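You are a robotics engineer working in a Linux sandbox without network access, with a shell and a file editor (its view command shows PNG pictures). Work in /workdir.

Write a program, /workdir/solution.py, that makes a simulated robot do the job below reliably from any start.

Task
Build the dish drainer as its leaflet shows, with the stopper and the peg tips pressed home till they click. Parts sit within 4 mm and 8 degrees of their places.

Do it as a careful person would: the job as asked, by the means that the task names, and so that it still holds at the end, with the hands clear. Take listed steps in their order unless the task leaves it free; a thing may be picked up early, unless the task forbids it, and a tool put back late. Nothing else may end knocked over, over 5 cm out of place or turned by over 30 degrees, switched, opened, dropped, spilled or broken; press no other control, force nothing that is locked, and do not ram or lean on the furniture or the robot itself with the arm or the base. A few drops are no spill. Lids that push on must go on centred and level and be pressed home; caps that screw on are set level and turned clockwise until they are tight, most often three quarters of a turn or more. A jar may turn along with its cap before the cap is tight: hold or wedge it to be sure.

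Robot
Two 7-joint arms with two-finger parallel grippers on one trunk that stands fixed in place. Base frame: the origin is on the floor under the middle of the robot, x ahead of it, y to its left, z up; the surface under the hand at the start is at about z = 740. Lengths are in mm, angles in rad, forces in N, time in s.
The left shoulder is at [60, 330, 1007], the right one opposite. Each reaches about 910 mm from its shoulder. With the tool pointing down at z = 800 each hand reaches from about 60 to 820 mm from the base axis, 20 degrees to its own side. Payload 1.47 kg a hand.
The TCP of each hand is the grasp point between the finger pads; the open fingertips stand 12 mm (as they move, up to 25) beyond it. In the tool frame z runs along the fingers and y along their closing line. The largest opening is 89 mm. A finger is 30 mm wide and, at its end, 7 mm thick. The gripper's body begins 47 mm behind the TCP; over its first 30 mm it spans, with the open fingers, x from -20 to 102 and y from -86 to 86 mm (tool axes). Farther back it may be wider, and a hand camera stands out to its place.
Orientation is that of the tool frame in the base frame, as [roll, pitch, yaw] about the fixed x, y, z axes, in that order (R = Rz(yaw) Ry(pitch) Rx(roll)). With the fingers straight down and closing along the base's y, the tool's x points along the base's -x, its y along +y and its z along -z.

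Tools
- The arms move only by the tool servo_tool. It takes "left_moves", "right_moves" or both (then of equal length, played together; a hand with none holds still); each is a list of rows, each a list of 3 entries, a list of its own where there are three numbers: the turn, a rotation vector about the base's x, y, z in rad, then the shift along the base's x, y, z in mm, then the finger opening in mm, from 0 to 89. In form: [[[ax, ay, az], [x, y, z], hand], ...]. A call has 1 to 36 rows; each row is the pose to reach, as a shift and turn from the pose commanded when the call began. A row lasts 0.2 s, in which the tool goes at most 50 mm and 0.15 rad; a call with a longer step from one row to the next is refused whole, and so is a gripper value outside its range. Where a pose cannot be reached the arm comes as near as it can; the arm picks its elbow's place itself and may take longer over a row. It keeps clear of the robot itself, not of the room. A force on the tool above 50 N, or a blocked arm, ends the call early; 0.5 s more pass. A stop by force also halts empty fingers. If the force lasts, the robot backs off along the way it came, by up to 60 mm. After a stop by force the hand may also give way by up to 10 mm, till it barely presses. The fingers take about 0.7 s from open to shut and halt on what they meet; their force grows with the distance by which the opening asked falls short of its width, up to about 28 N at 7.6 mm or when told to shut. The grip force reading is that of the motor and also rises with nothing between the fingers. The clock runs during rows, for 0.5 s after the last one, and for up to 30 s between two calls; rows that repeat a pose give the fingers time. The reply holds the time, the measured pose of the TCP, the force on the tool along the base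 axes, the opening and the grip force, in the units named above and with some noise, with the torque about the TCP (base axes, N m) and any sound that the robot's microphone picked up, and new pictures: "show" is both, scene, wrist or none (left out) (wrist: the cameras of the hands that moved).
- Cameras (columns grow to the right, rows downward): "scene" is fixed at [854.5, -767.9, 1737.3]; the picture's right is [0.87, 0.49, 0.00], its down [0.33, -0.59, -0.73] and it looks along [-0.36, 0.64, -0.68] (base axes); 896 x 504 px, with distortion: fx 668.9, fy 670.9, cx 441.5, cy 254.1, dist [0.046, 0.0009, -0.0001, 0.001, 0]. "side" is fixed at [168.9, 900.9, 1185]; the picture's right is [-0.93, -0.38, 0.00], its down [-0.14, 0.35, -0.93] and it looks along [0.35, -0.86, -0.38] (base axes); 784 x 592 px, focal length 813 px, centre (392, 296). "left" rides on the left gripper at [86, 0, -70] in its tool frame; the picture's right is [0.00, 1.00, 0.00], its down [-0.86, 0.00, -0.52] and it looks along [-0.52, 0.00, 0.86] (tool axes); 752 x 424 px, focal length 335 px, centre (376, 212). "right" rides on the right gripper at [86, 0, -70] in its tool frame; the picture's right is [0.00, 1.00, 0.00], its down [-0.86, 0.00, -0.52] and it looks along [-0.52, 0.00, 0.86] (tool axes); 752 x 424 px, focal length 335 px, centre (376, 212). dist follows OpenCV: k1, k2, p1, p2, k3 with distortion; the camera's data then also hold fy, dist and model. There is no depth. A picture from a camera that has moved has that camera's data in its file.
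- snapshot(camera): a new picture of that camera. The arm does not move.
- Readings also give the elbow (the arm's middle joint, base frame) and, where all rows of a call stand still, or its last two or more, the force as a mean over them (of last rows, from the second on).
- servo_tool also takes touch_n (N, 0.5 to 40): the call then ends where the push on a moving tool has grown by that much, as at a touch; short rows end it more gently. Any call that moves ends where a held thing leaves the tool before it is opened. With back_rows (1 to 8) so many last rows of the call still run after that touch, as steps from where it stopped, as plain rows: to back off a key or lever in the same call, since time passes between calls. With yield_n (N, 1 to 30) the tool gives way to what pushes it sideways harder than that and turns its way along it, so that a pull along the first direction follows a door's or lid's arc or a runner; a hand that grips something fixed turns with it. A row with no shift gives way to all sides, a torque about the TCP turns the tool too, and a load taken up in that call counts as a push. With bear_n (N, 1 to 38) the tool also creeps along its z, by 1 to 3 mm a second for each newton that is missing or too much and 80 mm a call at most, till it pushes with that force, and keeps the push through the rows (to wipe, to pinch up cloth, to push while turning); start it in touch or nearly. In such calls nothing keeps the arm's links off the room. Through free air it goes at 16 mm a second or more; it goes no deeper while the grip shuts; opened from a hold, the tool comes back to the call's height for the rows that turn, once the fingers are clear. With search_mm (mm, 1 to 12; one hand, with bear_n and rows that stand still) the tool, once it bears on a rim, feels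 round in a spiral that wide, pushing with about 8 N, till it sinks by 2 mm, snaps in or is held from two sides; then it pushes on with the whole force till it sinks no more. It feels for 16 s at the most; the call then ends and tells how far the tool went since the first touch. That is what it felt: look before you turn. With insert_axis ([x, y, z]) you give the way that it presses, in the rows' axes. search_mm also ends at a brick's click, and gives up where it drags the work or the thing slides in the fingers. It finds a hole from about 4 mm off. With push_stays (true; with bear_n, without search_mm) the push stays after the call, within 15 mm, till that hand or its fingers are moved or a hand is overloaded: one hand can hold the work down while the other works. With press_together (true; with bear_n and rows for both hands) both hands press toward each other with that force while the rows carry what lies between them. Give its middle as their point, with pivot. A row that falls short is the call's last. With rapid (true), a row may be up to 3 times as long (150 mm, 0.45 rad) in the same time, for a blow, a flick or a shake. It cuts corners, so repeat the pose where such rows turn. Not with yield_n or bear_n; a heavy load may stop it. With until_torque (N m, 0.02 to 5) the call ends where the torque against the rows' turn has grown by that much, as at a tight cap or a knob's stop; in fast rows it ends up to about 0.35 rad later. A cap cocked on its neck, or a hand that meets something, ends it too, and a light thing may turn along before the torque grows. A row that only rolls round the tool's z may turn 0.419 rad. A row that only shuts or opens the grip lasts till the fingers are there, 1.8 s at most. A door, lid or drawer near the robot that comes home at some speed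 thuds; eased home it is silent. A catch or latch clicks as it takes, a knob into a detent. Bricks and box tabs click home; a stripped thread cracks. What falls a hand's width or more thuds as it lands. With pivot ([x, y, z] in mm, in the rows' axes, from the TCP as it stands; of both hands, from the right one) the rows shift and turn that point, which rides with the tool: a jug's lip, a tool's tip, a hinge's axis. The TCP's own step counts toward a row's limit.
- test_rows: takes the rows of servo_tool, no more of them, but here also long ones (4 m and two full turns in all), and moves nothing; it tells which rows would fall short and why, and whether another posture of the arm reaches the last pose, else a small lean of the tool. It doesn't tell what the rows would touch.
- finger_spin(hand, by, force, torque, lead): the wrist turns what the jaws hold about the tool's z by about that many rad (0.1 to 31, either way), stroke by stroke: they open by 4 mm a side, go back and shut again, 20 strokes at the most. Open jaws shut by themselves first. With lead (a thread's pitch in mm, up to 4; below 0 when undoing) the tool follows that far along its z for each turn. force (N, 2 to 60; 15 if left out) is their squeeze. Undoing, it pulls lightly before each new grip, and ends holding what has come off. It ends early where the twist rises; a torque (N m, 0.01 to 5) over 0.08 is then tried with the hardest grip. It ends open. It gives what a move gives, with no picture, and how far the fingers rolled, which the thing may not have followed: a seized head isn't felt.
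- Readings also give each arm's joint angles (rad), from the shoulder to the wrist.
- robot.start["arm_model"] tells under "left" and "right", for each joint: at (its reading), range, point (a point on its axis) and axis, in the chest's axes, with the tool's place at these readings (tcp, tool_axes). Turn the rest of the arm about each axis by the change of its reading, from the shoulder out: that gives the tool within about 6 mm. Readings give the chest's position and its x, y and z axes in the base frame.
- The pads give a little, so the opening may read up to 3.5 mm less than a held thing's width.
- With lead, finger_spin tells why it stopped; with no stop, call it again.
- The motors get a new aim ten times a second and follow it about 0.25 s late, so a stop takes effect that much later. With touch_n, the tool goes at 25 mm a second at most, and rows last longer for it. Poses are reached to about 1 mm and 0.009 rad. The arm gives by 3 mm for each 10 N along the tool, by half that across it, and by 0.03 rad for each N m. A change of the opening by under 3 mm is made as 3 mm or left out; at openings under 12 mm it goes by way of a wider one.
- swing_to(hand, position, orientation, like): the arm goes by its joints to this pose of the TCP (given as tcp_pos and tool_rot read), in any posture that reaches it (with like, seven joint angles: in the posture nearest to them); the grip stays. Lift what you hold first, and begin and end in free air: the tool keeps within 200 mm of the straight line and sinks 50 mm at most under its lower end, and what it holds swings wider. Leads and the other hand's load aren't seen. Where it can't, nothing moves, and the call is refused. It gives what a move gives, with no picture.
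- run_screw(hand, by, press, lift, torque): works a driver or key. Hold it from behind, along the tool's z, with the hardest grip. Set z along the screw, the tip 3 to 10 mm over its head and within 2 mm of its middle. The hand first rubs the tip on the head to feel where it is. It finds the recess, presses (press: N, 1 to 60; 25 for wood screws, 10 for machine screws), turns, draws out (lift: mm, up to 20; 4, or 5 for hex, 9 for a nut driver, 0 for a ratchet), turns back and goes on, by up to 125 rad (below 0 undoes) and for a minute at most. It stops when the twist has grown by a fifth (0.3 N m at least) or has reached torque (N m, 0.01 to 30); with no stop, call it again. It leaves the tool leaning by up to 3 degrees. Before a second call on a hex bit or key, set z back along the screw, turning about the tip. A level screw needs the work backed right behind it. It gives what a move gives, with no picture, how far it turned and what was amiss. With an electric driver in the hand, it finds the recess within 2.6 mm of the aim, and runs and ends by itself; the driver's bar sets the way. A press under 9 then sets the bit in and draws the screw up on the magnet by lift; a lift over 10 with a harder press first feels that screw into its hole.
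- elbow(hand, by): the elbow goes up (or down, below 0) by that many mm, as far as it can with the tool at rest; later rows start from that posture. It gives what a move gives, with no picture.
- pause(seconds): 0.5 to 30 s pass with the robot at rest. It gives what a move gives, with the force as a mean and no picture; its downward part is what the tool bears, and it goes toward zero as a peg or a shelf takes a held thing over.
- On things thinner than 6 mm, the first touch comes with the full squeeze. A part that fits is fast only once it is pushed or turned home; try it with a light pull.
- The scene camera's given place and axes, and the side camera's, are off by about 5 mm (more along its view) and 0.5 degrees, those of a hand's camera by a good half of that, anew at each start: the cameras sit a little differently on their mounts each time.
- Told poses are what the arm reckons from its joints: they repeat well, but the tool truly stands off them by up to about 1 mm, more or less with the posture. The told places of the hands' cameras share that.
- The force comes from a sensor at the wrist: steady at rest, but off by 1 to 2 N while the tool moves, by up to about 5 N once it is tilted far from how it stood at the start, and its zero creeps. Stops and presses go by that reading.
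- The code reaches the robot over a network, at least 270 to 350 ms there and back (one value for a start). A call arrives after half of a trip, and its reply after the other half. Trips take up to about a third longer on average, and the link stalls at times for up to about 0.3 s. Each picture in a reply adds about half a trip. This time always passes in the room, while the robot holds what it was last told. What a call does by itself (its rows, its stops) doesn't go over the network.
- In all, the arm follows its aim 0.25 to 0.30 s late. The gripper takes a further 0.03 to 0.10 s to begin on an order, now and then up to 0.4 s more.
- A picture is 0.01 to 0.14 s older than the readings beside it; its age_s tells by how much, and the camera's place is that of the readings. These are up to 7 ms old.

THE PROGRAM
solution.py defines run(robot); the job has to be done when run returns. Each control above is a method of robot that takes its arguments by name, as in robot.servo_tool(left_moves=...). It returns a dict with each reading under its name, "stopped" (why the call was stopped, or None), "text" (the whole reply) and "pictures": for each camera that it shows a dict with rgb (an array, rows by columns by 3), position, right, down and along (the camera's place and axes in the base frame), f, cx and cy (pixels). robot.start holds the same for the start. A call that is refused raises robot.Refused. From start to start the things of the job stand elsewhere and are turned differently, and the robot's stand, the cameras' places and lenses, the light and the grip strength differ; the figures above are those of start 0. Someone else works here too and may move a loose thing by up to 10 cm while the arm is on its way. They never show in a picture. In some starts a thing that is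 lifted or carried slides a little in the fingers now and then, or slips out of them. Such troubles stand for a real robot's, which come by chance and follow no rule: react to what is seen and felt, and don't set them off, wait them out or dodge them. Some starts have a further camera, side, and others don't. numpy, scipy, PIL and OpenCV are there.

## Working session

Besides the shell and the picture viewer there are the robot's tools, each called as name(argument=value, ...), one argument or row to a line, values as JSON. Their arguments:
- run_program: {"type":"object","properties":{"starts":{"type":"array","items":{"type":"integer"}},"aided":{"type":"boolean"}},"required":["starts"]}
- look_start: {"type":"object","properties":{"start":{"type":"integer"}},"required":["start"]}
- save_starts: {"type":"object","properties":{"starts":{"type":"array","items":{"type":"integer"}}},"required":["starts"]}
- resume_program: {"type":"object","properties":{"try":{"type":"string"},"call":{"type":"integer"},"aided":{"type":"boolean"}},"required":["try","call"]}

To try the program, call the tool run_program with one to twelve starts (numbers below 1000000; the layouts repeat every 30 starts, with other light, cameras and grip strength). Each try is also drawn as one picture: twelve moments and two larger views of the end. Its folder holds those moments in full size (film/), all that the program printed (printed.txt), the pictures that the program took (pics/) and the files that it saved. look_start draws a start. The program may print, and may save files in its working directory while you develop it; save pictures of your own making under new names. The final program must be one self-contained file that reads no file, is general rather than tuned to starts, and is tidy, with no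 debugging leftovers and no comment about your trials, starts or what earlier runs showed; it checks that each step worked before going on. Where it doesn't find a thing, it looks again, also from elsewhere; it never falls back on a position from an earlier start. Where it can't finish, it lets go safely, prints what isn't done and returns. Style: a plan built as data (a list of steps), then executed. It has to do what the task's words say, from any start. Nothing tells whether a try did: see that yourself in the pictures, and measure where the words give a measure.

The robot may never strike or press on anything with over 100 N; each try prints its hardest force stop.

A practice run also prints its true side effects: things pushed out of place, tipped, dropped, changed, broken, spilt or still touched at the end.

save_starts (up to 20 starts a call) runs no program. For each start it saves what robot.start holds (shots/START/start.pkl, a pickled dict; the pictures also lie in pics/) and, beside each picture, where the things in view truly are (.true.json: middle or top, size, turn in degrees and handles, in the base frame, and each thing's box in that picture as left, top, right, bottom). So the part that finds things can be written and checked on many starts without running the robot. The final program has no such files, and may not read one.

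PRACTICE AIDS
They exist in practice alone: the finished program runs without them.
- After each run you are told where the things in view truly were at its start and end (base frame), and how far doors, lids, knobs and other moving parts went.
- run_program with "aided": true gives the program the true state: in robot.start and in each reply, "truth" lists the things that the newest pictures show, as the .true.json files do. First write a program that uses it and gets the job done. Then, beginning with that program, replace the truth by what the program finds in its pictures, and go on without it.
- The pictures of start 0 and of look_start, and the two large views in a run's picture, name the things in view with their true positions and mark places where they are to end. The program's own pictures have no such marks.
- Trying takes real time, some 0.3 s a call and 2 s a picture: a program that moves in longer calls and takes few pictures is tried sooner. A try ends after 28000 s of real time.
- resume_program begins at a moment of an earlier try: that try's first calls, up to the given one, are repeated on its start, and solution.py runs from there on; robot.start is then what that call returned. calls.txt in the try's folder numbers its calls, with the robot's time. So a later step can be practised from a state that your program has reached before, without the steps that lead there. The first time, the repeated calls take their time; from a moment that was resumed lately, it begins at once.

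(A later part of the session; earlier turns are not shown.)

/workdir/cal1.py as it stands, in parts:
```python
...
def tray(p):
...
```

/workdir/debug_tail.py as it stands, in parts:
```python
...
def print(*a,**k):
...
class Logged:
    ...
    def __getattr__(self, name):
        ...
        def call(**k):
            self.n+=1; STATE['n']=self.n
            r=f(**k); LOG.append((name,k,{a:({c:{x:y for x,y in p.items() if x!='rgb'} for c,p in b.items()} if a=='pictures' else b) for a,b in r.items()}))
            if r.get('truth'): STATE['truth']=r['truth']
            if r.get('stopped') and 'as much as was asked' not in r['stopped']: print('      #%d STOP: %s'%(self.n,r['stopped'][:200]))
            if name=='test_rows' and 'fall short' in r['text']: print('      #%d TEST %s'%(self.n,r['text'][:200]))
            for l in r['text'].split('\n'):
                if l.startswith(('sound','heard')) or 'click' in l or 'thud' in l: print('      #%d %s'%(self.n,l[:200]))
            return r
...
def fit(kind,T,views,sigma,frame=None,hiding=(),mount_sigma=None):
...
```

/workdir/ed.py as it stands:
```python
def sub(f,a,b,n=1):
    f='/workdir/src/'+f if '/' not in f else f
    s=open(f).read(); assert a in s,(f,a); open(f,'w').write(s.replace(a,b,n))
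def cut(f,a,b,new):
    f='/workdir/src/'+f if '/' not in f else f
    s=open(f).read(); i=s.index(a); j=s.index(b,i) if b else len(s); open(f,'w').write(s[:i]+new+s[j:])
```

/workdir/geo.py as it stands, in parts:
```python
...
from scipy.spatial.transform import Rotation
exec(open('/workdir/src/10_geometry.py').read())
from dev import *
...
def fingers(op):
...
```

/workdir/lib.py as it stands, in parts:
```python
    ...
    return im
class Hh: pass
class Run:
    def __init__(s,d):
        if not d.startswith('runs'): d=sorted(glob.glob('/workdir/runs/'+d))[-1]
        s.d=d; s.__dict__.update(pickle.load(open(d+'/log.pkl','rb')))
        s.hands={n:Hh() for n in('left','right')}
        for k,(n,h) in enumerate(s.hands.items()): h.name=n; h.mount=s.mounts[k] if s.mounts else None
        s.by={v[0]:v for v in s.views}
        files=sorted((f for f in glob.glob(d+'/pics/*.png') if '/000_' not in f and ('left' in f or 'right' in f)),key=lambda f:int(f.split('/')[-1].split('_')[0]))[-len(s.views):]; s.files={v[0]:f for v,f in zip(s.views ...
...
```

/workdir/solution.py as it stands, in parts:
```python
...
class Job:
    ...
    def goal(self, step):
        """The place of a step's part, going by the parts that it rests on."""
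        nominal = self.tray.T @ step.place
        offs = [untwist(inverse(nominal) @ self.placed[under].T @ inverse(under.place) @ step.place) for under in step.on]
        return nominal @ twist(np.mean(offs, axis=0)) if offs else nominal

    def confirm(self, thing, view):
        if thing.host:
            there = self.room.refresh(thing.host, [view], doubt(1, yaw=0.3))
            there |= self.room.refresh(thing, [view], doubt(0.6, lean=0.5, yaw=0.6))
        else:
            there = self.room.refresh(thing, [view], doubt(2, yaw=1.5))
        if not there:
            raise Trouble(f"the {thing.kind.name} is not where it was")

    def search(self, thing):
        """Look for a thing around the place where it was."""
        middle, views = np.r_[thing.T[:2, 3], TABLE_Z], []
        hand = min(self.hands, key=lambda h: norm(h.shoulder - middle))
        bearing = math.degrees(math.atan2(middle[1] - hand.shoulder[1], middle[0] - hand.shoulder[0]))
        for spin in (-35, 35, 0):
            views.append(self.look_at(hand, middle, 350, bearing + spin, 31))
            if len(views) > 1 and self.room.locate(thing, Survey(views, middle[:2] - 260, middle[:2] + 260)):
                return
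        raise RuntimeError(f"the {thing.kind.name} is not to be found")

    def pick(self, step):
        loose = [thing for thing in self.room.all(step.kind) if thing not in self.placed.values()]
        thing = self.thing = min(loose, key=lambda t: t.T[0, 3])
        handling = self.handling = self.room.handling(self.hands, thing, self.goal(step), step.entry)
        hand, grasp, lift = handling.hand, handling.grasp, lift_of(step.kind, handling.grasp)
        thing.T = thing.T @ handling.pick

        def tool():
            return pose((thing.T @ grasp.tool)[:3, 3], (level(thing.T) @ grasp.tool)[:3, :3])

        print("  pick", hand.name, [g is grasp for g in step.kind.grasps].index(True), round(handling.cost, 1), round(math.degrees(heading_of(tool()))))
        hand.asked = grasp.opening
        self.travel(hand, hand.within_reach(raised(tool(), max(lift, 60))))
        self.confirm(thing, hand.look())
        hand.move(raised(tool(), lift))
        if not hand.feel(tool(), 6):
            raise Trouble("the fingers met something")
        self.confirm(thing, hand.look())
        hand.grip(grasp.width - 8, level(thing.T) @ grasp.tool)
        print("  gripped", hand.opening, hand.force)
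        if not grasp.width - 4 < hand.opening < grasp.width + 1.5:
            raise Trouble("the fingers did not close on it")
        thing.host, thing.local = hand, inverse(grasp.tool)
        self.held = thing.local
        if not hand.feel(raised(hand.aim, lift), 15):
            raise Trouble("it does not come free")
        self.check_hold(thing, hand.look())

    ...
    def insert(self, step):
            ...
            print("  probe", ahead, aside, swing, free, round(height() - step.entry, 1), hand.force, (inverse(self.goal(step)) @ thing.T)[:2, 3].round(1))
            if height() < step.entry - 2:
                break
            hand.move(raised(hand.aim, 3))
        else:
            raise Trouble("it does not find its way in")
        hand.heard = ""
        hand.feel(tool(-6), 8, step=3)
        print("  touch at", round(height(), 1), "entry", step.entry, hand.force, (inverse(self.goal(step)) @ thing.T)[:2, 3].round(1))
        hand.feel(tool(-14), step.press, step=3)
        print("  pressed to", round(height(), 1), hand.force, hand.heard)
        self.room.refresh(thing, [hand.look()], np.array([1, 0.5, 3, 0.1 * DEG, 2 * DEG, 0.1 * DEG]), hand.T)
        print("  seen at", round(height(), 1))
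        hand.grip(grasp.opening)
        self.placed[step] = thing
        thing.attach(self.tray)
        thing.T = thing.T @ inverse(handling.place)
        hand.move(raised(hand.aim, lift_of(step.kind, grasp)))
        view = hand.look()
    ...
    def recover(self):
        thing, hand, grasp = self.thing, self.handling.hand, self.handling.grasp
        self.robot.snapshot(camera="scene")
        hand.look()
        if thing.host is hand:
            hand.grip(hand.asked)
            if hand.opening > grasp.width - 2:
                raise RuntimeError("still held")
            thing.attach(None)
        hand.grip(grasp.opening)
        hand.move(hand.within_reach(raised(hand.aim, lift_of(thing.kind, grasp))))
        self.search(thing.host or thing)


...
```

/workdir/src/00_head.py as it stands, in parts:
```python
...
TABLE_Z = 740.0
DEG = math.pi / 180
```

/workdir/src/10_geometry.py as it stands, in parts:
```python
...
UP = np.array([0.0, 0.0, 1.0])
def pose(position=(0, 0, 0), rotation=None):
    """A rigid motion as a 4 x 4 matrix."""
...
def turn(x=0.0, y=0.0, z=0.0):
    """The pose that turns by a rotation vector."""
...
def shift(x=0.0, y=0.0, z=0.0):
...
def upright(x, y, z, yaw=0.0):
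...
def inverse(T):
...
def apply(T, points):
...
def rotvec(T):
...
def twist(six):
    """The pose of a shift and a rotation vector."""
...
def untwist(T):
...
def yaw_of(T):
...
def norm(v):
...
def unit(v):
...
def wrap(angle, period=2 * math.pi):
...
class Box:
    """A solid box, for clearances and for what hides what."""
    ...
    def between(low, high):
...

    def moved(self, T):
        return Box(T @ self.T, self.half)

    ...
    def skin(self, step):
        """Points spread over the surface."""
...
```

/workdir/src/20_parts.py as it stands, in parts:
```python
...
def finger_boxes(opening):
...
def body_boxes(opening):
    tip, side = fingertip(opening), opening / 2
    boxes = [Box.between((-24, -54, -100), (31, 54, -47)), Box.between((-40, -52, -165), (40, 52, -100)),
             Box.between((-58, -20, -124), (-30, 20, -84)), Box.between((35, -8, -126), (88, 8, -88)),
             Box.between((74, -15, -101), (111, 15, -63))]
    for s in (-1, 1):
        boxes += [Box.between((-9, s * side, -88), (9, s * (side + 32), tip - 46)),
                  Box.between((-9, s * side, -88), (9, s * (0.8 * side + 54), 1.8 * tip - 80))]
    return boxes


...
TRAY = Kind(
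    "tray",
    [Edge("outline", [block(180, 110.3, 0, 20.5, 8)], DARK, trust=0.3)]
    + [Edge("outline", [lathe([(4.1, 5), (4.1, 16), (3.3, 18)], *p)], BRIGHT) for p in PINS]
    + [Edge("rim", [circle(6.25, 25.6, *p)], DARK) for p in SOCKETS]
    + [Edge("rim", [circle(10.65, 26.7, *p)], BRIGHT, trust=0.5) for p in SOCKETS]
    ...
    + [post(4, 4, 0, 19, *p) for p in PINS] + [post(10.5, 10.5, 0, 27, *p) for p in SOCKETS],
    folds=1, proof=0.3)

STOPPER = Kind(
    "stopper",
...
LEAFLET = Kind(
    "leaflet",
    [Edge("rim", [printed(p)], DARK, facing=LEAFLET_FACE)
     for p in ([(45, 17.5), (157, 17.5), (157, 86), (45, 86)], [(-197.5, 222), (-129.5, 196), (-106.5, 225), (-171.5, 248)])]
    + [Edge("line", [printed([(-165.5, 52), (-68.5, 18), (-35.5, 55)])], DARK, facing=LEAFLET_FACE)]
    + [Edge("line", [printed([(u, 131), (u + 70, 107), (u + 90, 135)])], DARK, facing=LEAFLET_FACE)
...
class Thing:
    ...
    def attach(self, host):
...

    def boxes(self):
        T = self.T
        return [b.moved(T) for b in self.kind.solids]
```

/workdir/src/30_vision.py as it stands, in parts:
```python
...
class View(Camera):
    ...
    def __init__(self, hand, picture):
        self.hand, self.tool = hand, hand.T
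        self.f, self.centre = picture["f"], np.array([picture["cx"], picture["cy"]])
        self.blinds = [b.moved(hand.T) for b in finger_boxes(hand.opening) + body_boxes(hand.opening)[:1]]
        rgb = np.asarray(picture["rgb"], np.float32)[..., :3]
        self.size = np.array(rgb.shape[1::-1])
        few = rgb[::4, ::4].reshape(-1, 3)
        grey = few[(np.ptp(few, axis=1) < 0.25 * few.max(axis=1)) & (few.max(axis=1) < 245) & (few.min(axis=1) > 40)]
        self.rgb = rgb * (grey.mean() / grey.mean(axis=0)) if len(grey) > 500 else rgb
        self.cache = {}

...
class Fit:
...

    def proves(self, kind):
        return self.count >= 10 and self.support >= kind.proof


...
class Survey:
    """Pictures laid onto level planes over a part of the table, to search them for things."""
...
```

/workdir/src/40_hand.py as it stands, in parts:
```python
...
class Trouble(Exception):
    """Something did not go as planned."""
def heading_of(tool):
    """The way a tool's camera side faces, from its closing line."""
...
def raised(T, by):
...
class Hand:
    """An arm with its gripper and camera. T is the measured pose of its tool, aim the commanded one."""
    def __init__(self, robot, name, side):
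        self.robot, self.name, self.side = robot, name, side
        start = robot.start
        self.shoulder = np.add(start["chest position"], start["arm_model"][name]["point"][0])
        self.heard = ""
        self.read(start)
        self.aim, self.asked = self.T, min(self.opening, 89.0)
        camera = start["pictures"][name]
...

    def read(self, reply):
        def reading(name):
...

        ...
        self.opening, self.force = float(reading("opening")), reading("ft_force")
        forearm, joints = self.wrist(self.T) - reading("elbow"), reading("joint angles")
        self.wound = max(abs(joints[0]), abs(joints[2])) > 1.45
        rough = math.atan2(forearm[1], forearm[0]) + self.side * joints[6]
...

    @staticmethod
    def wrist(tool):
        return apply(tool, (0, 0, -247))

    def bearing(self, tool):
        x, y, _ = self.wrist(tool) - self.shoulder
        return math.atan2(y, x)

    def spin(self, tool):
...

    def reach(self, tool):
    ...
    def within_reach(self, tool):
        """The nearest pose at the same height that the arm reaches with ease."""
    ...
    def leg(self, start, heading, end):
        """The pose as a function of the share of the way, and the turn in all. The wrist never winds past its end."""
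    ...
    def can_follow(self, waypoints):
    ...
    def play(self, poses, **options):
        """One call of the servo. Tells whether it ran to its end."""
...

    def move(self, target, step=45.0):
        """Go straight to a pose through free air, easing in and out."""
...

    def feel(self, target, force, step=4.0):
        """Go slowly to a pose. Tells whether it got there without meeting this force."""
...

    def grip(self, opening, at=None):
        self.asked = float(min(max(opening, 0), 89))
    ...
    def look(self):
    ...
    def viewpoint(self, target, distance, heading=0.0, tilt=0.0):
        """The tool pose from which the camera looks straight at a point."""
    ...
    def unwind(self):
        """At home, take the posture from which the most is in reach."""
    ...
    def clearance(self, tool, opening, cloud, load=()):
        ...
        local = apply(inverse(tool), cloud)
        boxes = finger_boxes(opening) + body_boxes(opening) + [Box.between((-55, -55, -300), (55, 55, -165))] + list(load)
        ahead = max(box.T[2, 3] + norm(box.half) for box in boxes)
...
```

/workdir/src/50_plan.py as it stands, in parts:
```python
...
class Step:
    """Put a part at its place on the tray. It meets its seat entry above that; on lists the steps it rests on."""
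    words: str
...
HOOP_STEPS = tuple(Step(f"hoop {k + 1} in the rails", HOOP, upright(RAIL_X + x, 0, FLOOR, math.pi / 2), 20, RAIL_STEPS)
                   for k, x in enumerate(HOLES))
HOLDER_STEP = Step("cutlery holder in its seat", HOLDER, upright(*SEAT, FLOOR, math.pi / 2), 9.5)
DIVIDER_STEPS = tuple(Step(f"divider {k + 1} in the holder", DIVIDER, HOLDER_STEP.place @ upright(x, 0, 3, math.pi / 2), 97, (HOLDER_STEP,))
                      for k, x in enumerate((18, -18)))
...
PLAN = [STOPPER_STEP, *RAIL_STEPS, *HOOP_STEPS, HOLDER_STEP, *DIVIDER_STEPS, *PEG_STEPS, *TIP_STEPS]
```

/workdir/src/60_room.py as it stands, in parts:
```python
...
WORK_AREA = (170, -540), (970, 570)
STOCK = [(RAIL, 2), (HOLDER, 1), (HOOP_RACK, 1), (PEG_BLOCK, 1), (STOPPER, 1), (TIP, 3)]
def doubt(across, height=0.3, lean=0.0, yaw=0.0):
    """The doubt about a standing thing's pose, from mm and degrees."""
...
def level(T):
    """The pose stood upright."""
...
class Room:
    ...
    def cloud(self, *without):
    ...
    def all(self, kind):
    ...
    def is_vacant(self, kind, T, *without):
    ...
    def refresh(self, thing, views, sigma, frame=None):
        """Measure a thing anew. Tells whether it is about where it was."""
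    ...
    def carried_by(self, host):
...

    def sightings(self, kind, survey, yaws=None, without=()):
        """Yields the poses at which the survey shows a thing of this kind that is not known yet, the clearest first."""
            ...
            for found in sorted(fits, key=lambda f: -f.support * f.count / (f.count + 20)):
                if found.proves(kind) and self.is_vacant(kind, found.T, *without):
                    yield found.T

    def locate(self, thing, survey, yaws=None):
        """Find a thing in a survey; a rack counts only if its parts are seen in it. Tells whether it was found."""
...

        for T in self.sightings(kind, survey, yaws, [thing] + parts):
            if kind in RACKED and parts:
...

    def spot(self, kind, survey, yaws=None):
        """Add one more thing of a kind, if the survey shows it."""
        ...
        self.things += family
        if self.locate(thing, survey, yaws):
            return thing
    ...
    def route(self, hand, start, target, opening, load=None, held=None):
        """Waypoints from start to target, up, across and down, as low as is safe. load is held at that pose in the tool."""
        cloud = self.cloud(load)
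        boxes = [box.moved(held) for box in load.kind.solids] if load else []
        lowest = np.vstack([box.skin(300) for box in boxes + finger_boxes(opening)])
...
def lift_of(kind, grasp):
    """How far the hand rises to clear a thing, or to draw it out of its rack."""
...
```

```bash
cd /workdir && python3 - <<'E'
from ed import *
sub('20_parts.py','    folds=1, proof=0.3)\n\nSTOPPER','    folds=1)\n\nSTOPPER')
sub('10_geometry.py','''    def moved(self, T):''','''    @staticmethod
    def along(a, b, half):
        """A square bar from one point to another."""
        way = unit(b - a)
        axis = unit(np.cross(UP, way) + (1e-6, 0, 0))
        return Box(shift(*(a + b) / 2) @ turn(*axis * math.acos(way[2])), (half, half, norm(b - a) / 2))

    def moved(self, T):''')
sub('20_parts.py','''             Box.between((74, -15, -101), (111, 15, -63))]''','''             Box.between((74, -15, -101), (111, 15, -63)), Box.between((-55, -55, -300), (55, 55, -165))]''')
sub('40_hand.py','''finger_boxes(opening) + body_boxes(opening) + [Box.between((-55, -55, -300), (55, 55, -165))] + list(load)''','''finger_boxes(opening) + body_boxes(opening) + list(load)''')
sub('30_vision.py','''        self.blinds = [b.moved(hand.T) for b in finger_boxes(hand.opening) + body_boxes(hand.opening)[:1]]''','''        self.blinds = [b.moved(hand.T) for b in finger_boxes(hand.opening) + body_boxes(hand.opening)[:1]] + hand.other.boxes()''')
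sub('40_hand.py','''        self.heard = ""
        self.read(start)''','''        self.heard, self.other = "", None
        self.read(start)''')
sub('40_hand.py','''        forearm, joints = self.wrist(self.T) - reading("elbow"), reading("joint angles")
''','''        self.elbow, joints = reading("elbow"), reading("joint angles")
        forearm = self.wrist(self.T) - self.elbow
''')
sub('40_hand.py','''    @staticmethod
    def wrist(tool):''','''    def boxes(self):
        return ([box.moved(self.T) for box in finger_boxes(self.opening) + body_boxes(self.opening)]
                + [Box.along(self.wrist(self.T), self.elbow, 55)])

    @staticmethod
    def wrist(tool):''')
cut('40_hand.py','    def move(self','    def feel(','''    def is_at(self, target):
        return norm(self.T[:3, 3] - target[:3, 3]) < 4 and norm(rotvec(inverse(target) @ self.T)) < 0.04

    def move(self, target, step=45.0):
        """Go straight to a pose through free air, easing in and out."""
        for _ in range(2):
            at, _, angle = self.leg(self.aim, self.heading, target)
            distance = norm(target[:3, 3] - self.aim[:3, 3])
            calls = 1 + int(max(angle / 2.8, distance / (21 * step)))
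            n = 1 + int(1.5 * max(distance / step, angle / 0.14) / calls)
            shares = np.minimum(np.arange(1, n + 2) / n, 1)
            for k in range(calls):
                if not self.play([at((k + s * s * (3 - 2 * s)) / calls) for s in shares]):
                    raise Trouble(f"the {self.name} hand was stopped on its way")
            if self.is_at(target):
                return
        raise Trouble(f"the {self.name} hand fell short of its aim")

''')
sub('40_hand.py','''    def grip(self''','''    def press(self, force, **options):
        """Bear straight down with this force, and ease off again."""
        self.play([self.aim] * 7, bear_n=force, insert_axis=[0, 0, -1], **options)

    def grip(self''')
sub('60_room.py','''        cloud = self.cloud(load)
        boxes =''','''        cloud = np.vstack([self.cloud(load)] + [box.skin(25) for box in hand.other.boxes()])
        boxes =''')
sub('60_room.py','''    def sightings(self, kind, survey, yaws=None, without=()):''','''    def sightings(self, kind, survey, yaws, without, leniency):''')
sub('60_room.py','''if found.proves(kind) and self.is_vacant(kind, found.T, *without):''','''if found.proves(kind, leniency) and self.is_vacant(kind, found.T, *without):''')
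sub('60_room.py','''    def locate(self, thing, survey, yaws=None):''','''    def locate(self, thing, survey, yaws=None, leniency=1.0):''')
sub('60_room.py','''[thing] + parts):''','''[thing] + parts, leniency):''')
sub('60_room.py','''    def spot(self, kind, survey, yaws=None):''','''    def spot(self, kind, survey, yaws=None, leniency=1.0):''')
sub('60_room.py','''if self.locate(thing, survey, yaws):''','''if self.locate(thing, survey, yaws, leniency):''')
sub('30_vision.py','''    def proves(self, kind):
        return self.count >= 10 and self.support >= kind.proof''','''    def proves(self, kind, leniency=1.0):
        return self.count >= 10 and self.support * leniency >= kind.proof''')
sub('/workdir/lib.py','class Hh: pass','''class Hh:
    def boxes(s): return []''')
sub('/workdir/lib.py','h.name=n; h.mount','h.name=n; h.other=Hh(); h.mount')
E
cat > src/70_job.py <<'E'
# ---------------------------------------------------------------- the job

class Job:
    def __init__(self, robot):
        self.robot = robot
        self.hands = left, right = Hand(robot, "left", 1), Hand(robot, "right", -1)
        left.other, right.other = right, left
        self.room, self.tray, self.placed = Room(), None, {}

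    def load(self, hand):
        return next(iter(self.room.carried_by(hand)), None)

    def way(self, hand, target):
        if not self.tray:
            return [target]
        load = self.load(hand)
        return self.room.route(hand, hand.aim, target, max(hand.opening, hand.asked), load, load and load.local)

    def park(self, hand):
        if not hand.is_at(hand.home):
            for waypoint in self.way(hand, hand.home):
                hand.move(waypoint)
            hand.unwind()

    def travel(self, hand, target):
        if not self.load(hand.other):
            self.park(hand.other)
        if hand.wound and not self.load(hand):
            self.park(hand)
        way = self.way(hand, target)
        if way and not hand.can_follow(way):
            self.park(hand)
            way = self.way(hand, target)
        for waypoint in way:
            hand.move(waypoint)

    def look_at(self, hand, point, distance, heading=0.0, tilt=0.0):
        self.travel(hand, hand.within_reach(hand.viewpoint(point, distance, heading, tilt * DEG)))
        return hand.look()

    def survey(self):
        room, views = self.room, []
        for hand in self.hands:
            hand.asked = 14.0
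            self.park(hand)
        for hand in self.hands:
            for x, y, distance, tilt in ((400, 370, 400, 31), (400, 150, 400, 31), (700, 130, 430, 51), (700, 340, 430, 51)):
                views.append(self.look_at(hand, (x, y * hand.side, TABLE_Z), distance, 0, tilt))
        self.tray = room.spot(TRAY, Survey(views, *WORK_AREA), np.arange(-125, -55, 1.0) * DEG, leniency=1.6)
        for hand in self.hands[::-1]:
            views += self.calibrate(hand, views)
        behind = apply(self.tray.T, (0, 200, 0))[:2]
        room.spot(LEAFLET, Survey(views, behind - (130, 230), behind + (260, 230)), yaw_of(self.tray.T) + np.arange(-30, 30, 1.0) * DEG)
        survey = Survey(views, *WORK_AREA)
        for kind, wanted in STOCK:
            for _ in range(wanted):
                room.spot(kind, survey)

    def calibrate(self, hand, earlier):
        middle = self.tray.T[:3, 3]
        views = [self.look_at(hand, middle, distance, hand.facing(middle) + hand.side * spin * DEG, tilt)
                 for distance, spin, tilt in ((310, -95, 0), (300, -30, 25), (310, 95, 0), (330, 20, 55))]
        self.tray.T = fit(TRAY, self.tray.T, views + [view for view in earlier if view.hand is hand], doubt(5, 1, 0.1, 1),
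                          mount_sigma=(3, 3, 3, 0.006, 0.006, 0.006)).T
        return views

    def goal(self, step):
        """The place of a step's part, going by the parts that it rests on."""
        nominal = self.tray.T @ step.place
        offs = [untwist(inverse(nominal) @ self.placed[under].T @ inverse(under.place) @ step.place) for under in step.on]
        return nominal @ twist(np.mean(offs, axis=0)) if offs else nominal

    def search(self, thing):
        """Look for a thing around the place where it was."""
        middle, views = np.r_[thing.T[:2, 3], TABLE_Z], []
        hand = min(self.hands, key=lambda h: norm(h.shoulder - middle))
        for spin in (-35, 35, 0):
            views.append(self.look_at(hand, middle, 350, hand.facing(middle) + spin * DEG, 31))
            if len(views) > 1 and self.room.locate(thing, Survey(views, middle[:2] - 260, middle[:2] + 260)):
                return
        raise RuntimeError(f"the {thing.kind.name} is not to be found")

    def carry_out(self, step):
        loose = [thing for thing in self.room.all(step.kind) if thing not in self.placed.values()]
        thing = min(loose, key=lambda t: t.T[0, 3])
        for _ in range(3):
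            attempt = Attempt(self, step, thing)
            try:
                attempt.pick()
                attempt.line_up()
                attempt.enter()
                attempt.seat()
                attempt.let_go()
                self.placed[step] = thing
                return
            except Trouble as trouble:
                print("  TROUBLE", trouble)
                self.recover(attempt)
        raise RuntimeError("gave up")

    def recover(self, attempt):
        thing, hand, grasp = attempt.thing, attempt.hand, attempt.grasp
        self.robot.snapshot(camera="scene")
        hand.look()
        if thing.host is hand:
            hand.grip(hand.asked)
            if attempt.holds():
                raise RuntimeError("still held")
            thing.attach(None)
        hand.grip(grasp.opening)
        hand.move(hand.within_reach(raised(hand.aim, attempt.lift)))
        if thing.host is self.tray:
            raise RuntimeError("on the tray")
        self.search(thing.host or thing)


NUDGES = sorted(product(1.3 * np.arange(-3, 4), 1.3 * np.arange(-2, 3), 1.6 * np.arange(-2, 3)),
                key=lambda n: n[0] ** 2 + 1.5 * n[1] ** 2 + 0.5 * n[2] ** 2)
SETTLING = np.array([0.8, 0.5, 0.8, 0.1 * DEG, 0.7 * DEG, 0.1 * DEG])
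SLIDING = np.array([4, 0.5, 5, 0.2 * DEG, 6 * DEG, 0.2 * DEG])


class Attempt:
    """One go at bringing a part to its place."""

    def __init__(self, job, step, thing):
        self.job, self.room, self.step, self.thing = job, job.room, step, thing
        handling = self.room.handling(job.hands, thing, job.goal(step), step.entry)
        self.hand, self.grasp, self.turn = handling.hand, handling.grasp, handling.place
        self.lift, self.held = lift_of(step.kind, self.grasp), inverse(self.grasp.tool)
        thing.T = thing.T @ handling.pick
        print("  pick", self.hand.name, [g is self.grasp for g in step.kind.grasps].index(True), round(handling.cost, 1), round(math.degrees(heading_of(self.on_part()))))

    def on_part(self):
        """The tool's pose for the grasp."""
        T = self.thing.T
        return pose((T @ self.grasp.tool)[:3, 3], (level(T) @ self.grasp.tool)[:3, :3])

    def over_goal(self, height):
        """The tool's pose that holds the part so high over its place."""
        return raised(self.job.goal(self.step) @ self.turn @ inverse(self.thing.local), height)

    def height(self):
        return self.thing.T[2, 3] - self.job.goal(self.step)[2, 3]

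    def holds(self):
        return max(self.grasp.width - 4.5, 1.2) < self.hand.opening < self.grasp.width + 1.5

    def confirm(self):
        thing, views = self.thing, [self.hand.look()]
        if thing.host:
            there = self.room.refresh(thing.host, views, doubt(1, yaw=0.3))
            there |= self.room.refresh(thing, views, doubt(0.4, lean=0.5, yaw=0.5))
        else:
            there = self.room.refresh(thing, views, doubt(2, yaw=1.5))
        if not there:
            raise Trouble(f"the {thing.kind.name} is not where it was")

    def pick(self):
        hand, thing = self.hand, self.thing
        hand.asked = self.grasp.opening
        self.job.travel(hand, hand.within_reach(raised(self.on_part(), max(self.lift, 60))))
        self.confirm()
        hand.move(raised(self.on_part(), self.lift))
        if not hand.feel(self.on_part(), 6):
            raise Trouble("the fingers met something")
        self.confirm()
        hand.grip(self.grasp.width - 12, level(thing.T) @ self.grasp.tool)
        print("  gripped", hand.opening, hand.force)
        if not self.holds():
            raise Trouble(f"the fingers did not close on the {thing.kind.name}")
        thing.host, thing.local = hand, self.held
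        if not hand.feel(raised(hand.aim, self.lift), 15):
            raise Trouble(f"the {thing.kind.name} does not come free")
        self.check_hold(hand.look())

    def check_hold(self, view):
        thing = self.thing
        if not self.holds():
            raise Trouble(f"the {thing.kind.name} has left the fingers")
        thing.local = self.held
        fit(thing.kind, thing.T, [view], SLIDING, view.tool, self.room.boxes(thing))
        self.room.refresh(thing, [view], SETTLING, view.tool)

    def measure(self):
        view = self.hand.look()
        self.check_hold(view)
        self.room.refresh(self.job.tray, [view], doubt(1, 0.2, yaw=0.2))
        for under in self.step.on:
            self.room.refresh(self.job.placed[under], [view], doubt(0.3, 0.3, 0.3, 0.2))

    def measure_from_aside(self):
        """Let the other hand's camera see how the part sits in the fingers."""
        job, thing, other = self.job, self.thing, self.hand.other
        middle = apply(thing.T, (0, 0, 0.3 * thing.kind.height))
        headings = [heading_of(self.hand.T) + a * DEG for a in (-120, -90, -60, 60, 90, 120)]
        heading = min(headings, key=lambda a: abs(wrap(a - other.facing(middle))))
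        view = job.look_at(other, middle, 310, heading, 20)
        seen = fit(TRAY, job.tray.T, [view], doubt(1.5, 0.5, yaw=0.3), hiding=self.room.boxes(job.tray))
        if seen.proves(TRAY):
            view.tool = job.tray.T @ inverse(seen.T) @ view.tool
        if self.room.refresh(thing, [view], SLIDING, self.hand.T):
            self.held = thing.local
        job.park(other)

    def line_up(self):
        kind, entry = self.step.kind, self.step.entry
        heading = heading_of(self.over_goal(0))
        back = 15 if kind.height < 30 and not kind.folds else 0
        self.job.travel(self.hand, shift(-back * math.cos(heading), -back * math.sin(heading)) @ self.over_goal(entry + 25))
        self.measure()
        if self.step in (HOOP_STEPS[1], DIVIDER_STEPS[1]):
            self.measure_from_aside()
        self.hand.feel(self.over_goal(entry + 4), 3)
        self.measure()

    def probe(self, nudge):
        """Lower the part gently. Tells whether it went in."""
        hand, entry = self.hand, self.step.entry
        hand.move(nudge @ self.over_goal(max(self.height(), entry + 2.5)))
        free = hand.feel(nudge @ self.over_goal(entry - 5), 3, step=1)
        print("  probe", free, round(self.height() - entry, 1), hand.force, (inverse(self.job.goal(self.step)) @ self.thing.T)[:2, 3].round(1))
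        if not self.holds():
            raise Trouble(f"the {self.thing.kind.name} has left the fingers")
        return self.height() < entry - 2

    def enter(self):
        hand, step = self.hand, self.step
        hand.heard = ""
        length = step.kind.skin[:, :2].max()
        for k, (ahead, aside, swing) in enumerate(NUDGES[:7] + NUDGES[:25] if step.kind.folds else NUDGES[:1] * 3):
            if k == 7:
                hand.move(raised(hand.aim, 10))
                self.measure_from_aside()
                hand.move(raised(hand.aim, -8))
            near = upright(*self.job.goal(step)[:3, 3], heading_of(hand.T)) @ shift(x=length)
            if self.probe(near @ upright(ahead, aside, 0, swing / (2 * length)) @ inverse(near)):
                return
            if not step.kind.folds:
                hand.press(step.press, search_mm=5)
                print("  searched", round(self.height() - step.entry, 1), hand.force, (inverse(self.job.goal(self.step)) @ self.thing.T)[:2, 3].round(1))
                if self.height() < step.entry - 2.5:
                    return
            hand.move(raised(hand.aim, 3))
        raise Trouble(f"the {step.kind.name} does not find its way in")

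    def seat(self):
        hand, step = self.hand, self.step
        if "snap" not in hand.heard:
            hand.feel(raised(hand.aim, -self.height() - 6), 8, step=3)
            print("  touch at", round(self.height(), 1), hand.force, (inverse(self.job.goal(step)) @ self.thing.T)[:2, 3].round(1))
        if step.clicks and "snap" not in hand.heard or self.height() > 2.5:
            hand.press(step.press)
            print("  pressed to", round(self.height(), 1), hand.force, hand.heard)
        self.room.refresh(self.thing, [hand.look()], np.array([1, 0.5, 3, 0.1 * DEG, 2 * DEG, 0.1 * DEG]), hand.T)
        print("  seen at", round(self.height(), 1))

    def let_go(self):
        hand, thing = self.hand, self.thing
        hand.grip(self.grasp.opening)
        thing.attach(self.job.tray)
        thing.T = thing.T @ inverse(self.turn)
        hand.move(raised(hand.aim, self.lift))
        self.room.refresh(thing, [hand.look()], doubt(0.7, 1.5, 1, 1))
        off = untwist(inverse(self.job.tray.T @ self.step.place) @ thing.T)
        print("  rests", off[:3].round(1), np.degrees(off[3:]).round(1))


def run(robot):
    job = Job(robot)
    job.survey()
    for step in PLAN:
        print(step.words)
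        job.carry_out(step)
    for hand in job.hands:
        job.park(hand)
    print("DONE")
E
python3 - <<'E'
from ed import *
sub('40_hand.py','''    def bearing(self, tool):
        x, y, _ = self.wrist(tool) - self.shoulder
        return math.atan2(y, x)
''','''    def facing(self, point):
        x, y, _ = point - self.shoulder
        return math.atan2(y, x)

    def bearing(self, tool):
        return self.facing(self.wrist(tool))
''')
sub('50_plan.py','upright(x, 0, 3, math.pi / 2), 97','upright(x, 0, 4.3, math.pi / 2), 96')
sub('/workdir/debug_tail.py',"print('      #%d STOP: %s'%(self.n,r['stopped'][:200]))","print('      #%d STOP: %s'%(self.n,r['stopped'][:160]))")
E
./build.sh
```

```text
1407 solution.py
```

run_program(
  starts=[1,2,3,9,10,11,12,13],
)

```text
start 1: the program ran to its end; ended at 533 s after 258 calls; force stops 0; side effects: dry hoop1 is still touched; picture: runs/014_start1/film.png
truly, at the start (base frame, mm): bamboo rail middle [334.0, 241.0, 750.0], turned -107.0 degrees; bamboo rail middle [316.0, -30.0, 750.0], turned -95.0 degrees; plate hoop middle [446.0, 374.0, 794.0], turned -9.0 degrees; plate hoop middle [482.0, 368.0, 794.0], turned -9.0 degrees; plate hoop middle [517.0, 362.0, 794.0], turned -9.0 degrees; plate hoop middle [553.0, 356.0, 794.0], turned -9.0 degrees; plate hoop middle [588.0, 351.0, 794.0], turned -9.0 degrees; plate hoop middle [624.0, 345.0, 794.0], turned -9.0 degrees; glass peg middle [531.0, -304.0, 801.0], turned 87.0 degrees; glass peg middle [486.0, -301.0, 801.0], turned 87.0 degrees; glass peg middle [441.0, -299.0, 801.0], turned 87.0 degrees; cream cutlery holder middle [584.0, -199.0, 790.0], turned 91.0 degrees; divider middle [575.0, -306.0, 800.0], turned -93.0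 degrees; divider middle [619.0, -309.0, 800.0], turned -93.0 degrees; peg tip middle [319.0, -197.0, 750.0], turned 26.0 degrees; peg tip middle [286.0, -350.0, 750.0], turned -61.0 degrees
truly, at the end (base frame, mm): bamboo rail middle [452.0, 133.0, 755.0], turned -90.0 degrees; bamboo rail middle [552.0, 133.0, 755.0], turned -90.0 degrees; plate hoop middle [501.0, 206.0, 795.0], turned -90.0 degrees; plate hoop middle [501.0, 177.0, 840.0], turned -90.0 degrees; plate hoop middle [517.0, 362.0, 794.0], turned -9.0 degrees; plate hoop middle [552.0, 356.0, 794.0], turned -9.0 degrees; plate hoop middle [588.0, 351.0, 794.0], turned -9.0 degrees; plate hoop middle [624.0, 345.0, 794.0], turned -9.0 degrees; glass peg middle [531.0, -304.0, 801.0], turned 87.0 degrees; glass peg middle [486.0, -301.0, 801.0], turned 87.0 degrees; glass peg middle [441.0, -299.0, 801.0], turned 87.0 degrees; cream cutlery holder middle [584.0, -199.0, 790.0], turned 91.0 degrees; divider middle [575.0, -306.0, 800.0], turned -93.0 degrees; divider middle [619.0, -309.0, 800.0], turned -93.0 degrees; peg tip middle [319.0, -197.0, 750.0], turned 26.0 degrees; peg tip middle [286.0, -350.0, 750.0], turned -61.0 degrees
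RuntimeError('still held') cpu 48.8 calls 258  3 troubles

start 2: the program ran to its end; ended at 396 s after 199 calls; force stops 0; side effects: dry hoop1 is still touched; picture: runs/014_start2/film.png
truly, at the start (base frame, mm): bamboo rail middle [323.0, 164.0, 750.0], turned -78.0 degrees; bamboo rail middle [357.0, -245.0, 750.0], turned -179.0 degrees; plate hoop middle [453.0, 264.0, 794.0], turned -8.0 degrees; plate hoop middle [489.0, 259.0, 794.0], turned -8.0 degrees; plate hoop middle [525.0, 254.0, 794.0], turned -8.0 degrees; plate hoop middle [560.0, 249.0, 794.0], turned -8.0 degrees; plate hoop middle [596.0, 244.0, 794.0], turned -8.0 degrees; plate hoop middle [632.0, 239.0, 794.0], turned -8.0 degrees; glass peg middle [510.0, -365.0, 801.0], turned 89.0 degrees; glass peg middle [465.0, -364.0, 801.0], turned 89.0 degrees; glass peg middle [420.0, -363.0, 801.0], turned 89.0 degrees; cream cutlery holder middle [600.0, -275.0, 790.0], turned -88.0 degrees; divider middle [554.0, -366.0, 800.0], turned -91.0 degrees; divider middle [599.0, -368.0, 800.0], turned -91.0 degrees; peg tip middle [316.0, -167.0, 750.0], turned -88.0 degrees; peg tip middle [345.0, -413.0, 750.0], turned -132.0 degrees
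truly, at the end (base frame, mm): bamboo rail middle [552.0, 33.0, 755.0], turned -90.0 degrees; bamboo rail middle [452.0, 32.0, 755.0], turned -90.0 degrees; plate hoop middle [502.0, 105.0, 795.0], turned 90.0 degrees; plate hoop middle [502.0, 75.0, 840.0], turned 90.0 degrees; plate hoop middle [525.0, 254.0, 794.0], turned -8.0 degrees; plate hoop middle [561.0, 249.0, 794.0], turned -8.0 degrees; plate hoop middle [596.0, 244.0, 794.0], turned -8.0 degrees; plate hoop middle [630.0, 240.0, 794.0], turned -8.0 degrees; glass peg middle [510.0, -365.0, 801.0], turned 89.0 degrees; glass peg middle [465.0, -364.0, 801.0], turned 89.0 degrees; glass peg middle [420.0, -363.0, 801.0], turned 89.0 degrees; cream cutlery holder middle [600.0, -275.0, 790.0], turned -88.0 degrees; divider middle [554.0, -366.0, 800.0], turned -91.0 degrees; divider middle [599.0, -368.0, 800.0], turned -91.0 degrees; peg tip middle [316.0, -167.0, 750.0], turned -88.0 degrees; peg tip middle [345.0, -413.0, 750.0], turned -132.0 degrees
RuntimeError('still held') cpu 49.3 calls 199  1 troubles

start 3: the program ran to its end; ended at 340 s after 151 calls; force stops 0; side effects: dry rail1 is still touched; picture: runs/014_start3/film.png
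truly, at the start (base frame, mm): bamboo rail middle [358.0, 226.0, 750.0], turned -86.0 degrees; bamboo rail middle [301.0, -114.0, 750.0], turned -96.0 degrees; plate hoop middle [417.0, 323.0, 794.0], turned -1.0 degrees; plate hoop middle [453.0, 323.0, 794.0], turned -1.0 degrees; plate hoop middle [489.0, 322.0, 794.0], turned -1.0 degrees; plate hoop middle [525.0, 322.0, 794.0], turned -1.0 degrees; plate hoop middle [561.0, 321.0, 794.0], turned -1.0 degrees; plate hoop middle [597.0, 321.0, 794.0], turned -1.0 degrees; glass peg middle [428.0, -337.0, 801.0], turned 93.0 degrees; glass peg middle [383.0, -339.0, 801.0], turned 93.0 degrees; glass peg middle [338.0, -341.0, 801.0], turned 93.0 degrees; cream cutlery holder middle [600.0, -214.0, 790.0], turned -86.0 degrees; divider middle [472.0, -335.0, 800.0], turned -87.0 degrees; divider middle [517.0, -333.0, 800.0], turned -87.0 degrees; peg tip middle [321.0, 62.0, 750.0], turned 133.0 degrees; peg tip middle [375.0, -434.0, 750.0], turned -83.0 degrees
truly, at the end (base frame, mm): bamboo rail middle [358.0, 226.0, 750.0], turned -86.0 degrees; bamboo rail middle [550.0, 82.0, 784.0], turned -90.0 degrees; plate hoop middle [417.0, 323.0, 794.0], turned -1.0 degrees; plate hoop middle [453.0, 323.0, 794.0], turned -1.0 degrees; plate hoop middle [489.0, 322.0, 794.0], turned -1.0 degrees; plate hoop middle [525.0, 322.0, 794.0], turned -1.0 degrees; plate hoop middle [561.0, 321.0, 794.0], turned -1.0 degrees; plate hoop middle [597.0, 321.0, 794.0], turned -1.0 degrees; glass peg middle [428.0, -337.0, 801.0], turned 93.0 degrees; glass peg middle [383.0, -339.0, 801.0], turned 93.0 degrees; glass peg middle [338.0, -341.0, 801.0], turned 93.0 degrees; cream cutlery holder middle [600.0, -214.0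, 790.0], turned -86.0 degrees; divider middle [472.0, -335.0, 800.0], turned -87.0 degrees; divider middle [517.0, -333.0, 800.0], turned -87.0 degrees; peg tip middle [321.0, 62.0, 750.0], turned 133.0 degrees; peg tip middle [375.0, -434.0, 750.0], turned -83.0 degrees
RuntimeError('still held') cpu 42.0 calls 151  1 troubles

start 9: the program ran to its end; ended at 431 s after 204 calls; force stops 0; side effects: dry hoop1 is still touched; picture: runs/014_start9/film.png
truly, at the start (base frame, mm): bamboo rail middle [333.0, 166.0, 750.0], turned 90.0 degrees; bamboo rail middle [265.0, 9.0, 750.0], turned -85.0 degrees; plate hoop middle [437.0, 303.0, 794.0], turned 4.0 degrees; plate hoop middle [473.0, 305.0, 794.0], turned 4.0 degrees; plate hoop middle [509.0, 308.0, 794.0], turned 4.0 degrees; plate hoop middle [545.0, 310.0, 794.0], turned 4.0 degrees; plate hoop middle [581.0, 312.0, 794.0], turned 4.0 degrees; plate hoop middle [617.0, 314.0, 794.0], turned 4.0 degrees; glass peg middle [476.0, -322.0, 801.0], turned 92.0 degrees; glass peg middle [431.0, -324.0, 801.0], turned 92.0 degrees; glass peg middle [386.0, -326.0, 801.0], turned 92.0 degrees; cream cutlery holder middle [590.0, -232.0, 790.0], turned 93.0 degrees; divider middle [520.0, -321.0, 800.0], turned -88.0 degrees; divider middle [565.0, -319.0, 800.0], turned -88.0 degrees; peg tip middle [345.0, -209.0, 750.0], turned -21.0 degrees; peg tip middle [346.0, -110.0, 750.0], turned 165.0 degrees
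truly, at the end (base frame, mm): bamboo rail middle [452.0, 82.0, 755.0], turned 90.0 degrees; bamboo rail middle [552.0, 83.0, 755.0], turned -90.0 degrees; plate hoop middle [502.0, 154.0, 795.0], turned 90.0 degrees; plate hoop middle [502.0, 126.0, 840.0], turned 90.0 degrees; plate hoop middle [509.0, 308.0, 794.0], turned 4.0 degrees; plate hoop middle [545.0, 310.0, 794.0], turned 4.0 degrees; plate hoop middle [581.0, 312.0, 794.0], turned 4.0 degrees; plate hoop middle [617.0, 315.0, 794.0], turned 4.0 degrees; glass peg middle [476.0, -322.0, 801.0], turned 92.0 degrees; glass peg middle [431.0, -324.0, 801.0], turned 92.0 degrees; glass peg middle [386.0, -326.0, 801.0], turned 92.0 degrees; cream cutlery holder middle [590.0, -232.0, 790.0], turned 93.0 degrees; divider middle [520.0, -321.0, 800.0], turned -88.0 degrees; divider middle [565.0, -319.0, 800.0], turned -88.0 degrees; peg tip middle [345.0, -209.0, 750.0], turned -21.0 degrees; peg tip middle [346.0, -110.0, 750.0], turned 165.0 degrees
RuntimeError('still held') cpu 50.0 calls 204  1 troubles

start 10: the program ran to its end; ended at 398 s after 199 calls; force stops 0; side effects: dry hoop1 is still touched; picture: runs/014_start10/film.png
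truly, at the start (base frame, mm): bamboo rail middle [355.0, 254.0, 750.0], turned -100.0 degrees; bamboo rail middle [372.0, -62.0, 750.0], turned -94.0 degrees; plate hoop middle [501.0, 322.0, 794.0], turned 7.0 degrees; plate hoop middle [537.0, 326.0, 794.0], turned 7.0 degrees; plate hoop middle [572.0, 331.0, 794.0], turned 7.0 degrees; plate hoop middle [608.0, 335.0, 794.0], turned 7.0 degrees; plate hoop middle [644.0, 340.0, 794.0], turned 7.0 degrees; plate hoop middle [680.0, 344.0, 794.0], turned 7.0 degrees; glass peg middle [531.0, -269.0, 801.0], turned 90.0 degrees; glass peg middle [486.0, -269.0, 801.0], turned 90.0 degrees; glass peg middle [441.0, -269.0, 801.0], turned 90.0 degrees; cream cutlery holder middle [627.0, -183.0, 790.0], turned -92.0 degrees; divider middle [575.0, -269.0, 800.0], turned -90.0 degrees; divider middle [620.0, -269.0, 800.0], turned -90.0 degrees; peg tip middle [331.0, 77.0, 750.0], turned 77.0 degrees; peg tip middle [410.0, -203.0, 750.0], turned -91.0 degrees
truly, at the end (base frame, mm): bamboo rail middle [602.0, 132.0, 755.0], turned -90.0 degrees; bamboo rail middle [502.0, 132.0, 755.0], turned -90.0 degrees; plate hoop middle [552.0, 204.0, 795.0], turned 90.0 degrees; plate hoop middle [552.0, 175.0, 841.0], turned 90.0 degrees; plate hoop middle [572.0, 331.0, 794.0], turned 7.0 degrees; plate hoop middle [608.0, 335.0, 794.0], turned 7.0 degrees; plate hoop middle [644.0, 340.0, 794.0], turned 7.0 degrees; plate hoop middle [679.0, 344.0, 794.0], turned 7.0 degrees; glass peg middle [531.0, -269.0, 801.0], turned 90.0 degrees; glass peg middle [486.0, -269.0, 801.0], turned 90.0 degrees; glass peg middle [441.0, -269.0, 801.0], turned 90.0 degrees; cream cutlery holder middle [627.0, -183.0, 790.0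], turned -92.0 degrees; divider middle [575.0, -269.0, 800.0], turned -90.0 degrees; divider middle [620.0, -269.0, 800.0], turned -90.0 degrees; peg tip middle [331.0, 77.0, 750.0], turned 77.0 degrees; peg tip middle [410.0, -203.0, 750.0], turned -91.0 degrees
RuntimeError('still held') cpu 51.1 calls 199  1 troubles

start 11: the program ran to its end; ended at 401 s after 199 calls; force stops 0; side effects: dry hoop1 is still touched; picture: runs/014_start11/film.png
truly, at the start (base frame, mm): bamboo rail middle [319.0, 340.0, 750.0], turned 89.0 degrees; bamboo rail middle [331.0, 2.0, 750.0], turned -83.0 degrees; plate hoop middle [454.0, 424.0, 794.0], turned -2.0 degrees; plate hoop middle [490.0, 422.0, 794.0], turned -2.0 degrees; plate hoop middle [526.0, 421.0, 794.0], turned -2.0 degrees; plate hoop middle [562.0, 420.0, 794.0], turned -2.0 degrees; plate hoop middle [598.0, 418.0, 794.0], turned -2.0 degrees; plate hoop middle [634.0, 417.0, 794.0], turned -2.0 degrees; glass peg middle [502.0, -225.0, 801.0], turned 90.0 degrees; glass peg middle [457.0, -225.0, 801.0], turned 90.0 degrees; glass peg middle [412.0, -225.0, 801.0], turned 90.0 degrees; cream cutlery holder middle [557.0, -130.0, 790.0], turned -80.0 degrees; divider middle [546.0, -225.0, 800.0], turned -90.0 degrees; divider middle [591.0, -225.0, 800.0], turned -90.0 degrees; peg tip middle [332.0, 173.0, 750.0], turned -98.0 degrees; peg tip middle [319.0, -147.0, 750.0], turned 151.0 degrees
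truly, at the end (base frame, mm): bamboo rail middle [552.0, 182.0, 755.0], turned 90.0 degrees; bamboo rail middle [452.0, 183.0, 755.0], turned -90.0 degrees; plate hoop middle [502.0, 256.0, 795.0], turned -90.0 degrees; plate hoop middle [499.0, 229.0, 835.0], turned -90.0 degrees; plate hoop middle [526.0, 421.0, 794.0], turned -3.0 degrees; plate hoop middle [562.0, 419.0, 794.0], turned -3.0 degrees; plate hoop middle [598.0, 418.0, 794.0], turned -3.0 degrees; plate hoop middle [634.0, 416.0, 794.0], turned -3.0 degrees; glass peg middle [502.0, -225.0, 801.0], turned 90.0 degrees; glass peg middle [457.0, -225.0, 801.0], turned 90.0 degrees; glass peg middle [412.0, -225.0, 801.0], turned 90.0 degrees; cream cutlery holder middle [557.0, -130.0, 790.0], turned -80.0 degrees; divider middle [546.0, -225.0, 800.0], turned -90.0 degrees; divider middle [591.0, -225.0, 800.0], turned -90.0 degrees; peg tip middle [332.0, 173.0, 750.0], turned -98.0 degrees; peg tip middle [319.0, -147.0, 750.0], turned 151.0 degrees
RuntimeError('still held') cpu 47.2 calls 199  1 troubles

start 12: the program ran to its end; ended at 359 s after 173 calls; force stops 0; side effects: dry rail0 is still touched; picture: runs/014_start12/film.png
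truly, at the start (base frame, mm): bamboo rail middle [440.0, 261.0, 750.0], turned 89.0 degrees; bamboo rail middle [431.0, -29.0, 750.0], turned -90.0 degrees; plate hoop middle [546.0, 378.0, 794.0], turned -3.0 degrees; plate hoop middle [582.0, 376.0, 794.0], turned -3.0 degrees; plate hoop middle [618.0, 374.0, 794.0], turned -3.0 degrees; plate hoop middle [654.0, 372.0, 794.0], turned -3.0 degrees; plate hoop middle [690.0, 371.0, 794.0], turned -3.0 degrees; plate hoop middle [726.0, 369.0, 794.0], turned -3.0 degrees; glass peg middle [551.0, -279.0, 801.0], turned 101.0 degrees; glass peg middle [507.0, -287.0, 801.0], turned 101.0 degrees; glass peg middle [463.0, -296.0, 801.0], turned 101.0 degrees; cream cutlery holder middle [648.0, -165.0, 790.0], turned -94.0 degrees; divider middle [594.0, -270.0, 800.0], turned -79.0 degrees; divider middle [639.0, -262.0, 800.0], turned -79.0 degrees; peg tip middle [380.0, -5.0, 750.0], turned -144.0 degrees; peg tip middle [393.0, -313.0, 750.0], turned -97.0 degrees
truly, at the end (base frame, mm): bamboo rail middle [553.0, 75.0, 782.0], turned 90.0 degrees; bamboo rail middle [653.0, 132.0, 755.0], turned -90.0 degrees; plate hoop middle [546.0, 378.0, 794.0], turned -3.0 degrees; plate hoop middle [582.0, 376.0, 794.0], turned -3.0 degrees; plate hoop middle [618.0, 374.0, 794.0], turned -3.0 degrees; plate hoop middle [654.0, 372.0, 794.0], turned -3.0 degrees; plate hoop middle [690.0, 371.0, 794.0], turned -3.0 degrees; plate hoop middle [726.0, 369.0, 794.0], turned -3.0 degrees; glass peg middle [551.0, -279.0, 801.0], turned 101.0 degrees; glass peg middle [507.0, -287.0, 801.0], turned 101.0 degrees; glass peg middle [463.0, -296.0, 801.0], turned 101.0 degrees; cream cutlery holder middle [648.0,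 -165.0, 790.0], turned -94.0 degrees; divider middle [594.0, -270.0, 800.0], turned -79.0 degrees; divider middle [639.0, -262.0, 800.0], turned -79.0 degrees; peg tip middle [380.0, -5.0, 750.0], turned -144.0 degrees; peg tip middle [393.0, -313.0, 750.0], turned -97.0 degrees
RuntimeError('still held') cpu 43.3 calls 173  1 troubles

start 13: the program ran to its end; ended at 444 s after 222 calls; force stops 0; side effects: dry hoop1 is still touched; picture: runs/014_start13/film.png
truly, at the start (base frame, mm): bamboo rail middle [245.0, 290.0, 750.0], turned -96.0 degrees; bamboo rail middle [259.0, -9.0, 750.0], turned -114.0 degrees; plate hoop middle [391.0, 392.0, 794.0], turned 1.0 degrees; plate hoop middle [427.0, 393.0, 794.0], turned 1.0 degrees; plate hoop middle [463.0, 393.0, 794.0], turned 1.0 degrees; plate hoop middle [499.0, 394.0, 794.0], turned 1.0 degrees; plate hoop middle [535.0, 394.0, 794.0], turned 1.0 degrees; plate hoop middle [571.0, 395.0, 794.0], turned 1.0 degrees; glass peg middle [454.0, -250.0, 801.0], turned 88.0 degrees; glass peg middle [409.0, -248.0, 801.0], turned 88.0 degrees; glass peg middle [364.0, -246.0, 801.0], turned 88.0 degrees; cream cutlery holder middle [498.0, -129.0, 790.0], turned -89.0 degrees; divider middle [497.0, -251.0, 800.0], turned -92.0 degrees; divider middle [542.0, -253.0, 800.0], turned -92.0 degrees; peg tip middle [258.0, -219.0, 750.0], turned -150.0 degrees; peg tip middle [233.0, -174.0, 750.0], turned 172.0 degrees
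truly, at the end (base frame, mm): bamboo rail middle [502.0, 183.0, 755.0], turned -90.0 degrees; bamboo rail middle [402.0, 183.0, 755.0], turned -90.0 degrees; plate hoop middle [453.0, 256.0, 795.0], turned -90.0 degrees; plate hoop middle [453.0, 226.0, 841.0], turned -90.0 degrees; plate hoop middle [462.0, 393.0, 794.0], turned 0.0 degrees; plate hoop middle [498.0, 394.0, 794.0], turned 0.0 degrees; plate hoop middle [534.0, 394.0, 794.0], turned 0.0 degrees; plate hoop middle [567.0, 395.0, 794.0], turned 1.0 degrees; glass peg middle [454.0, -250.0, 801.0], turned 88.0 degrees; glass peg middle [409.0, -248.0, 801.0], turned 88.0 degrees; glass peg middle [364.0, -246.0, 801.0], turned 88.0 degrees; cream cutlery holder middle [498.0, -129.0, 790.0], turned -89.0 degrees; divider middle [497.0, -251.0, 800.0], turned -92.0 degrees; divider middle [542.0, -253.0, 800.0], turned -92.0 degrees; peg tip middle [258.0, -219.0, 750.0], turned -150.0 degrees; peg tip middle [233.0, -174.0, 750.0], turned 172.0 degrees
RuntimeError('still held') cpu 48.8 calls 222  2 troubles
```

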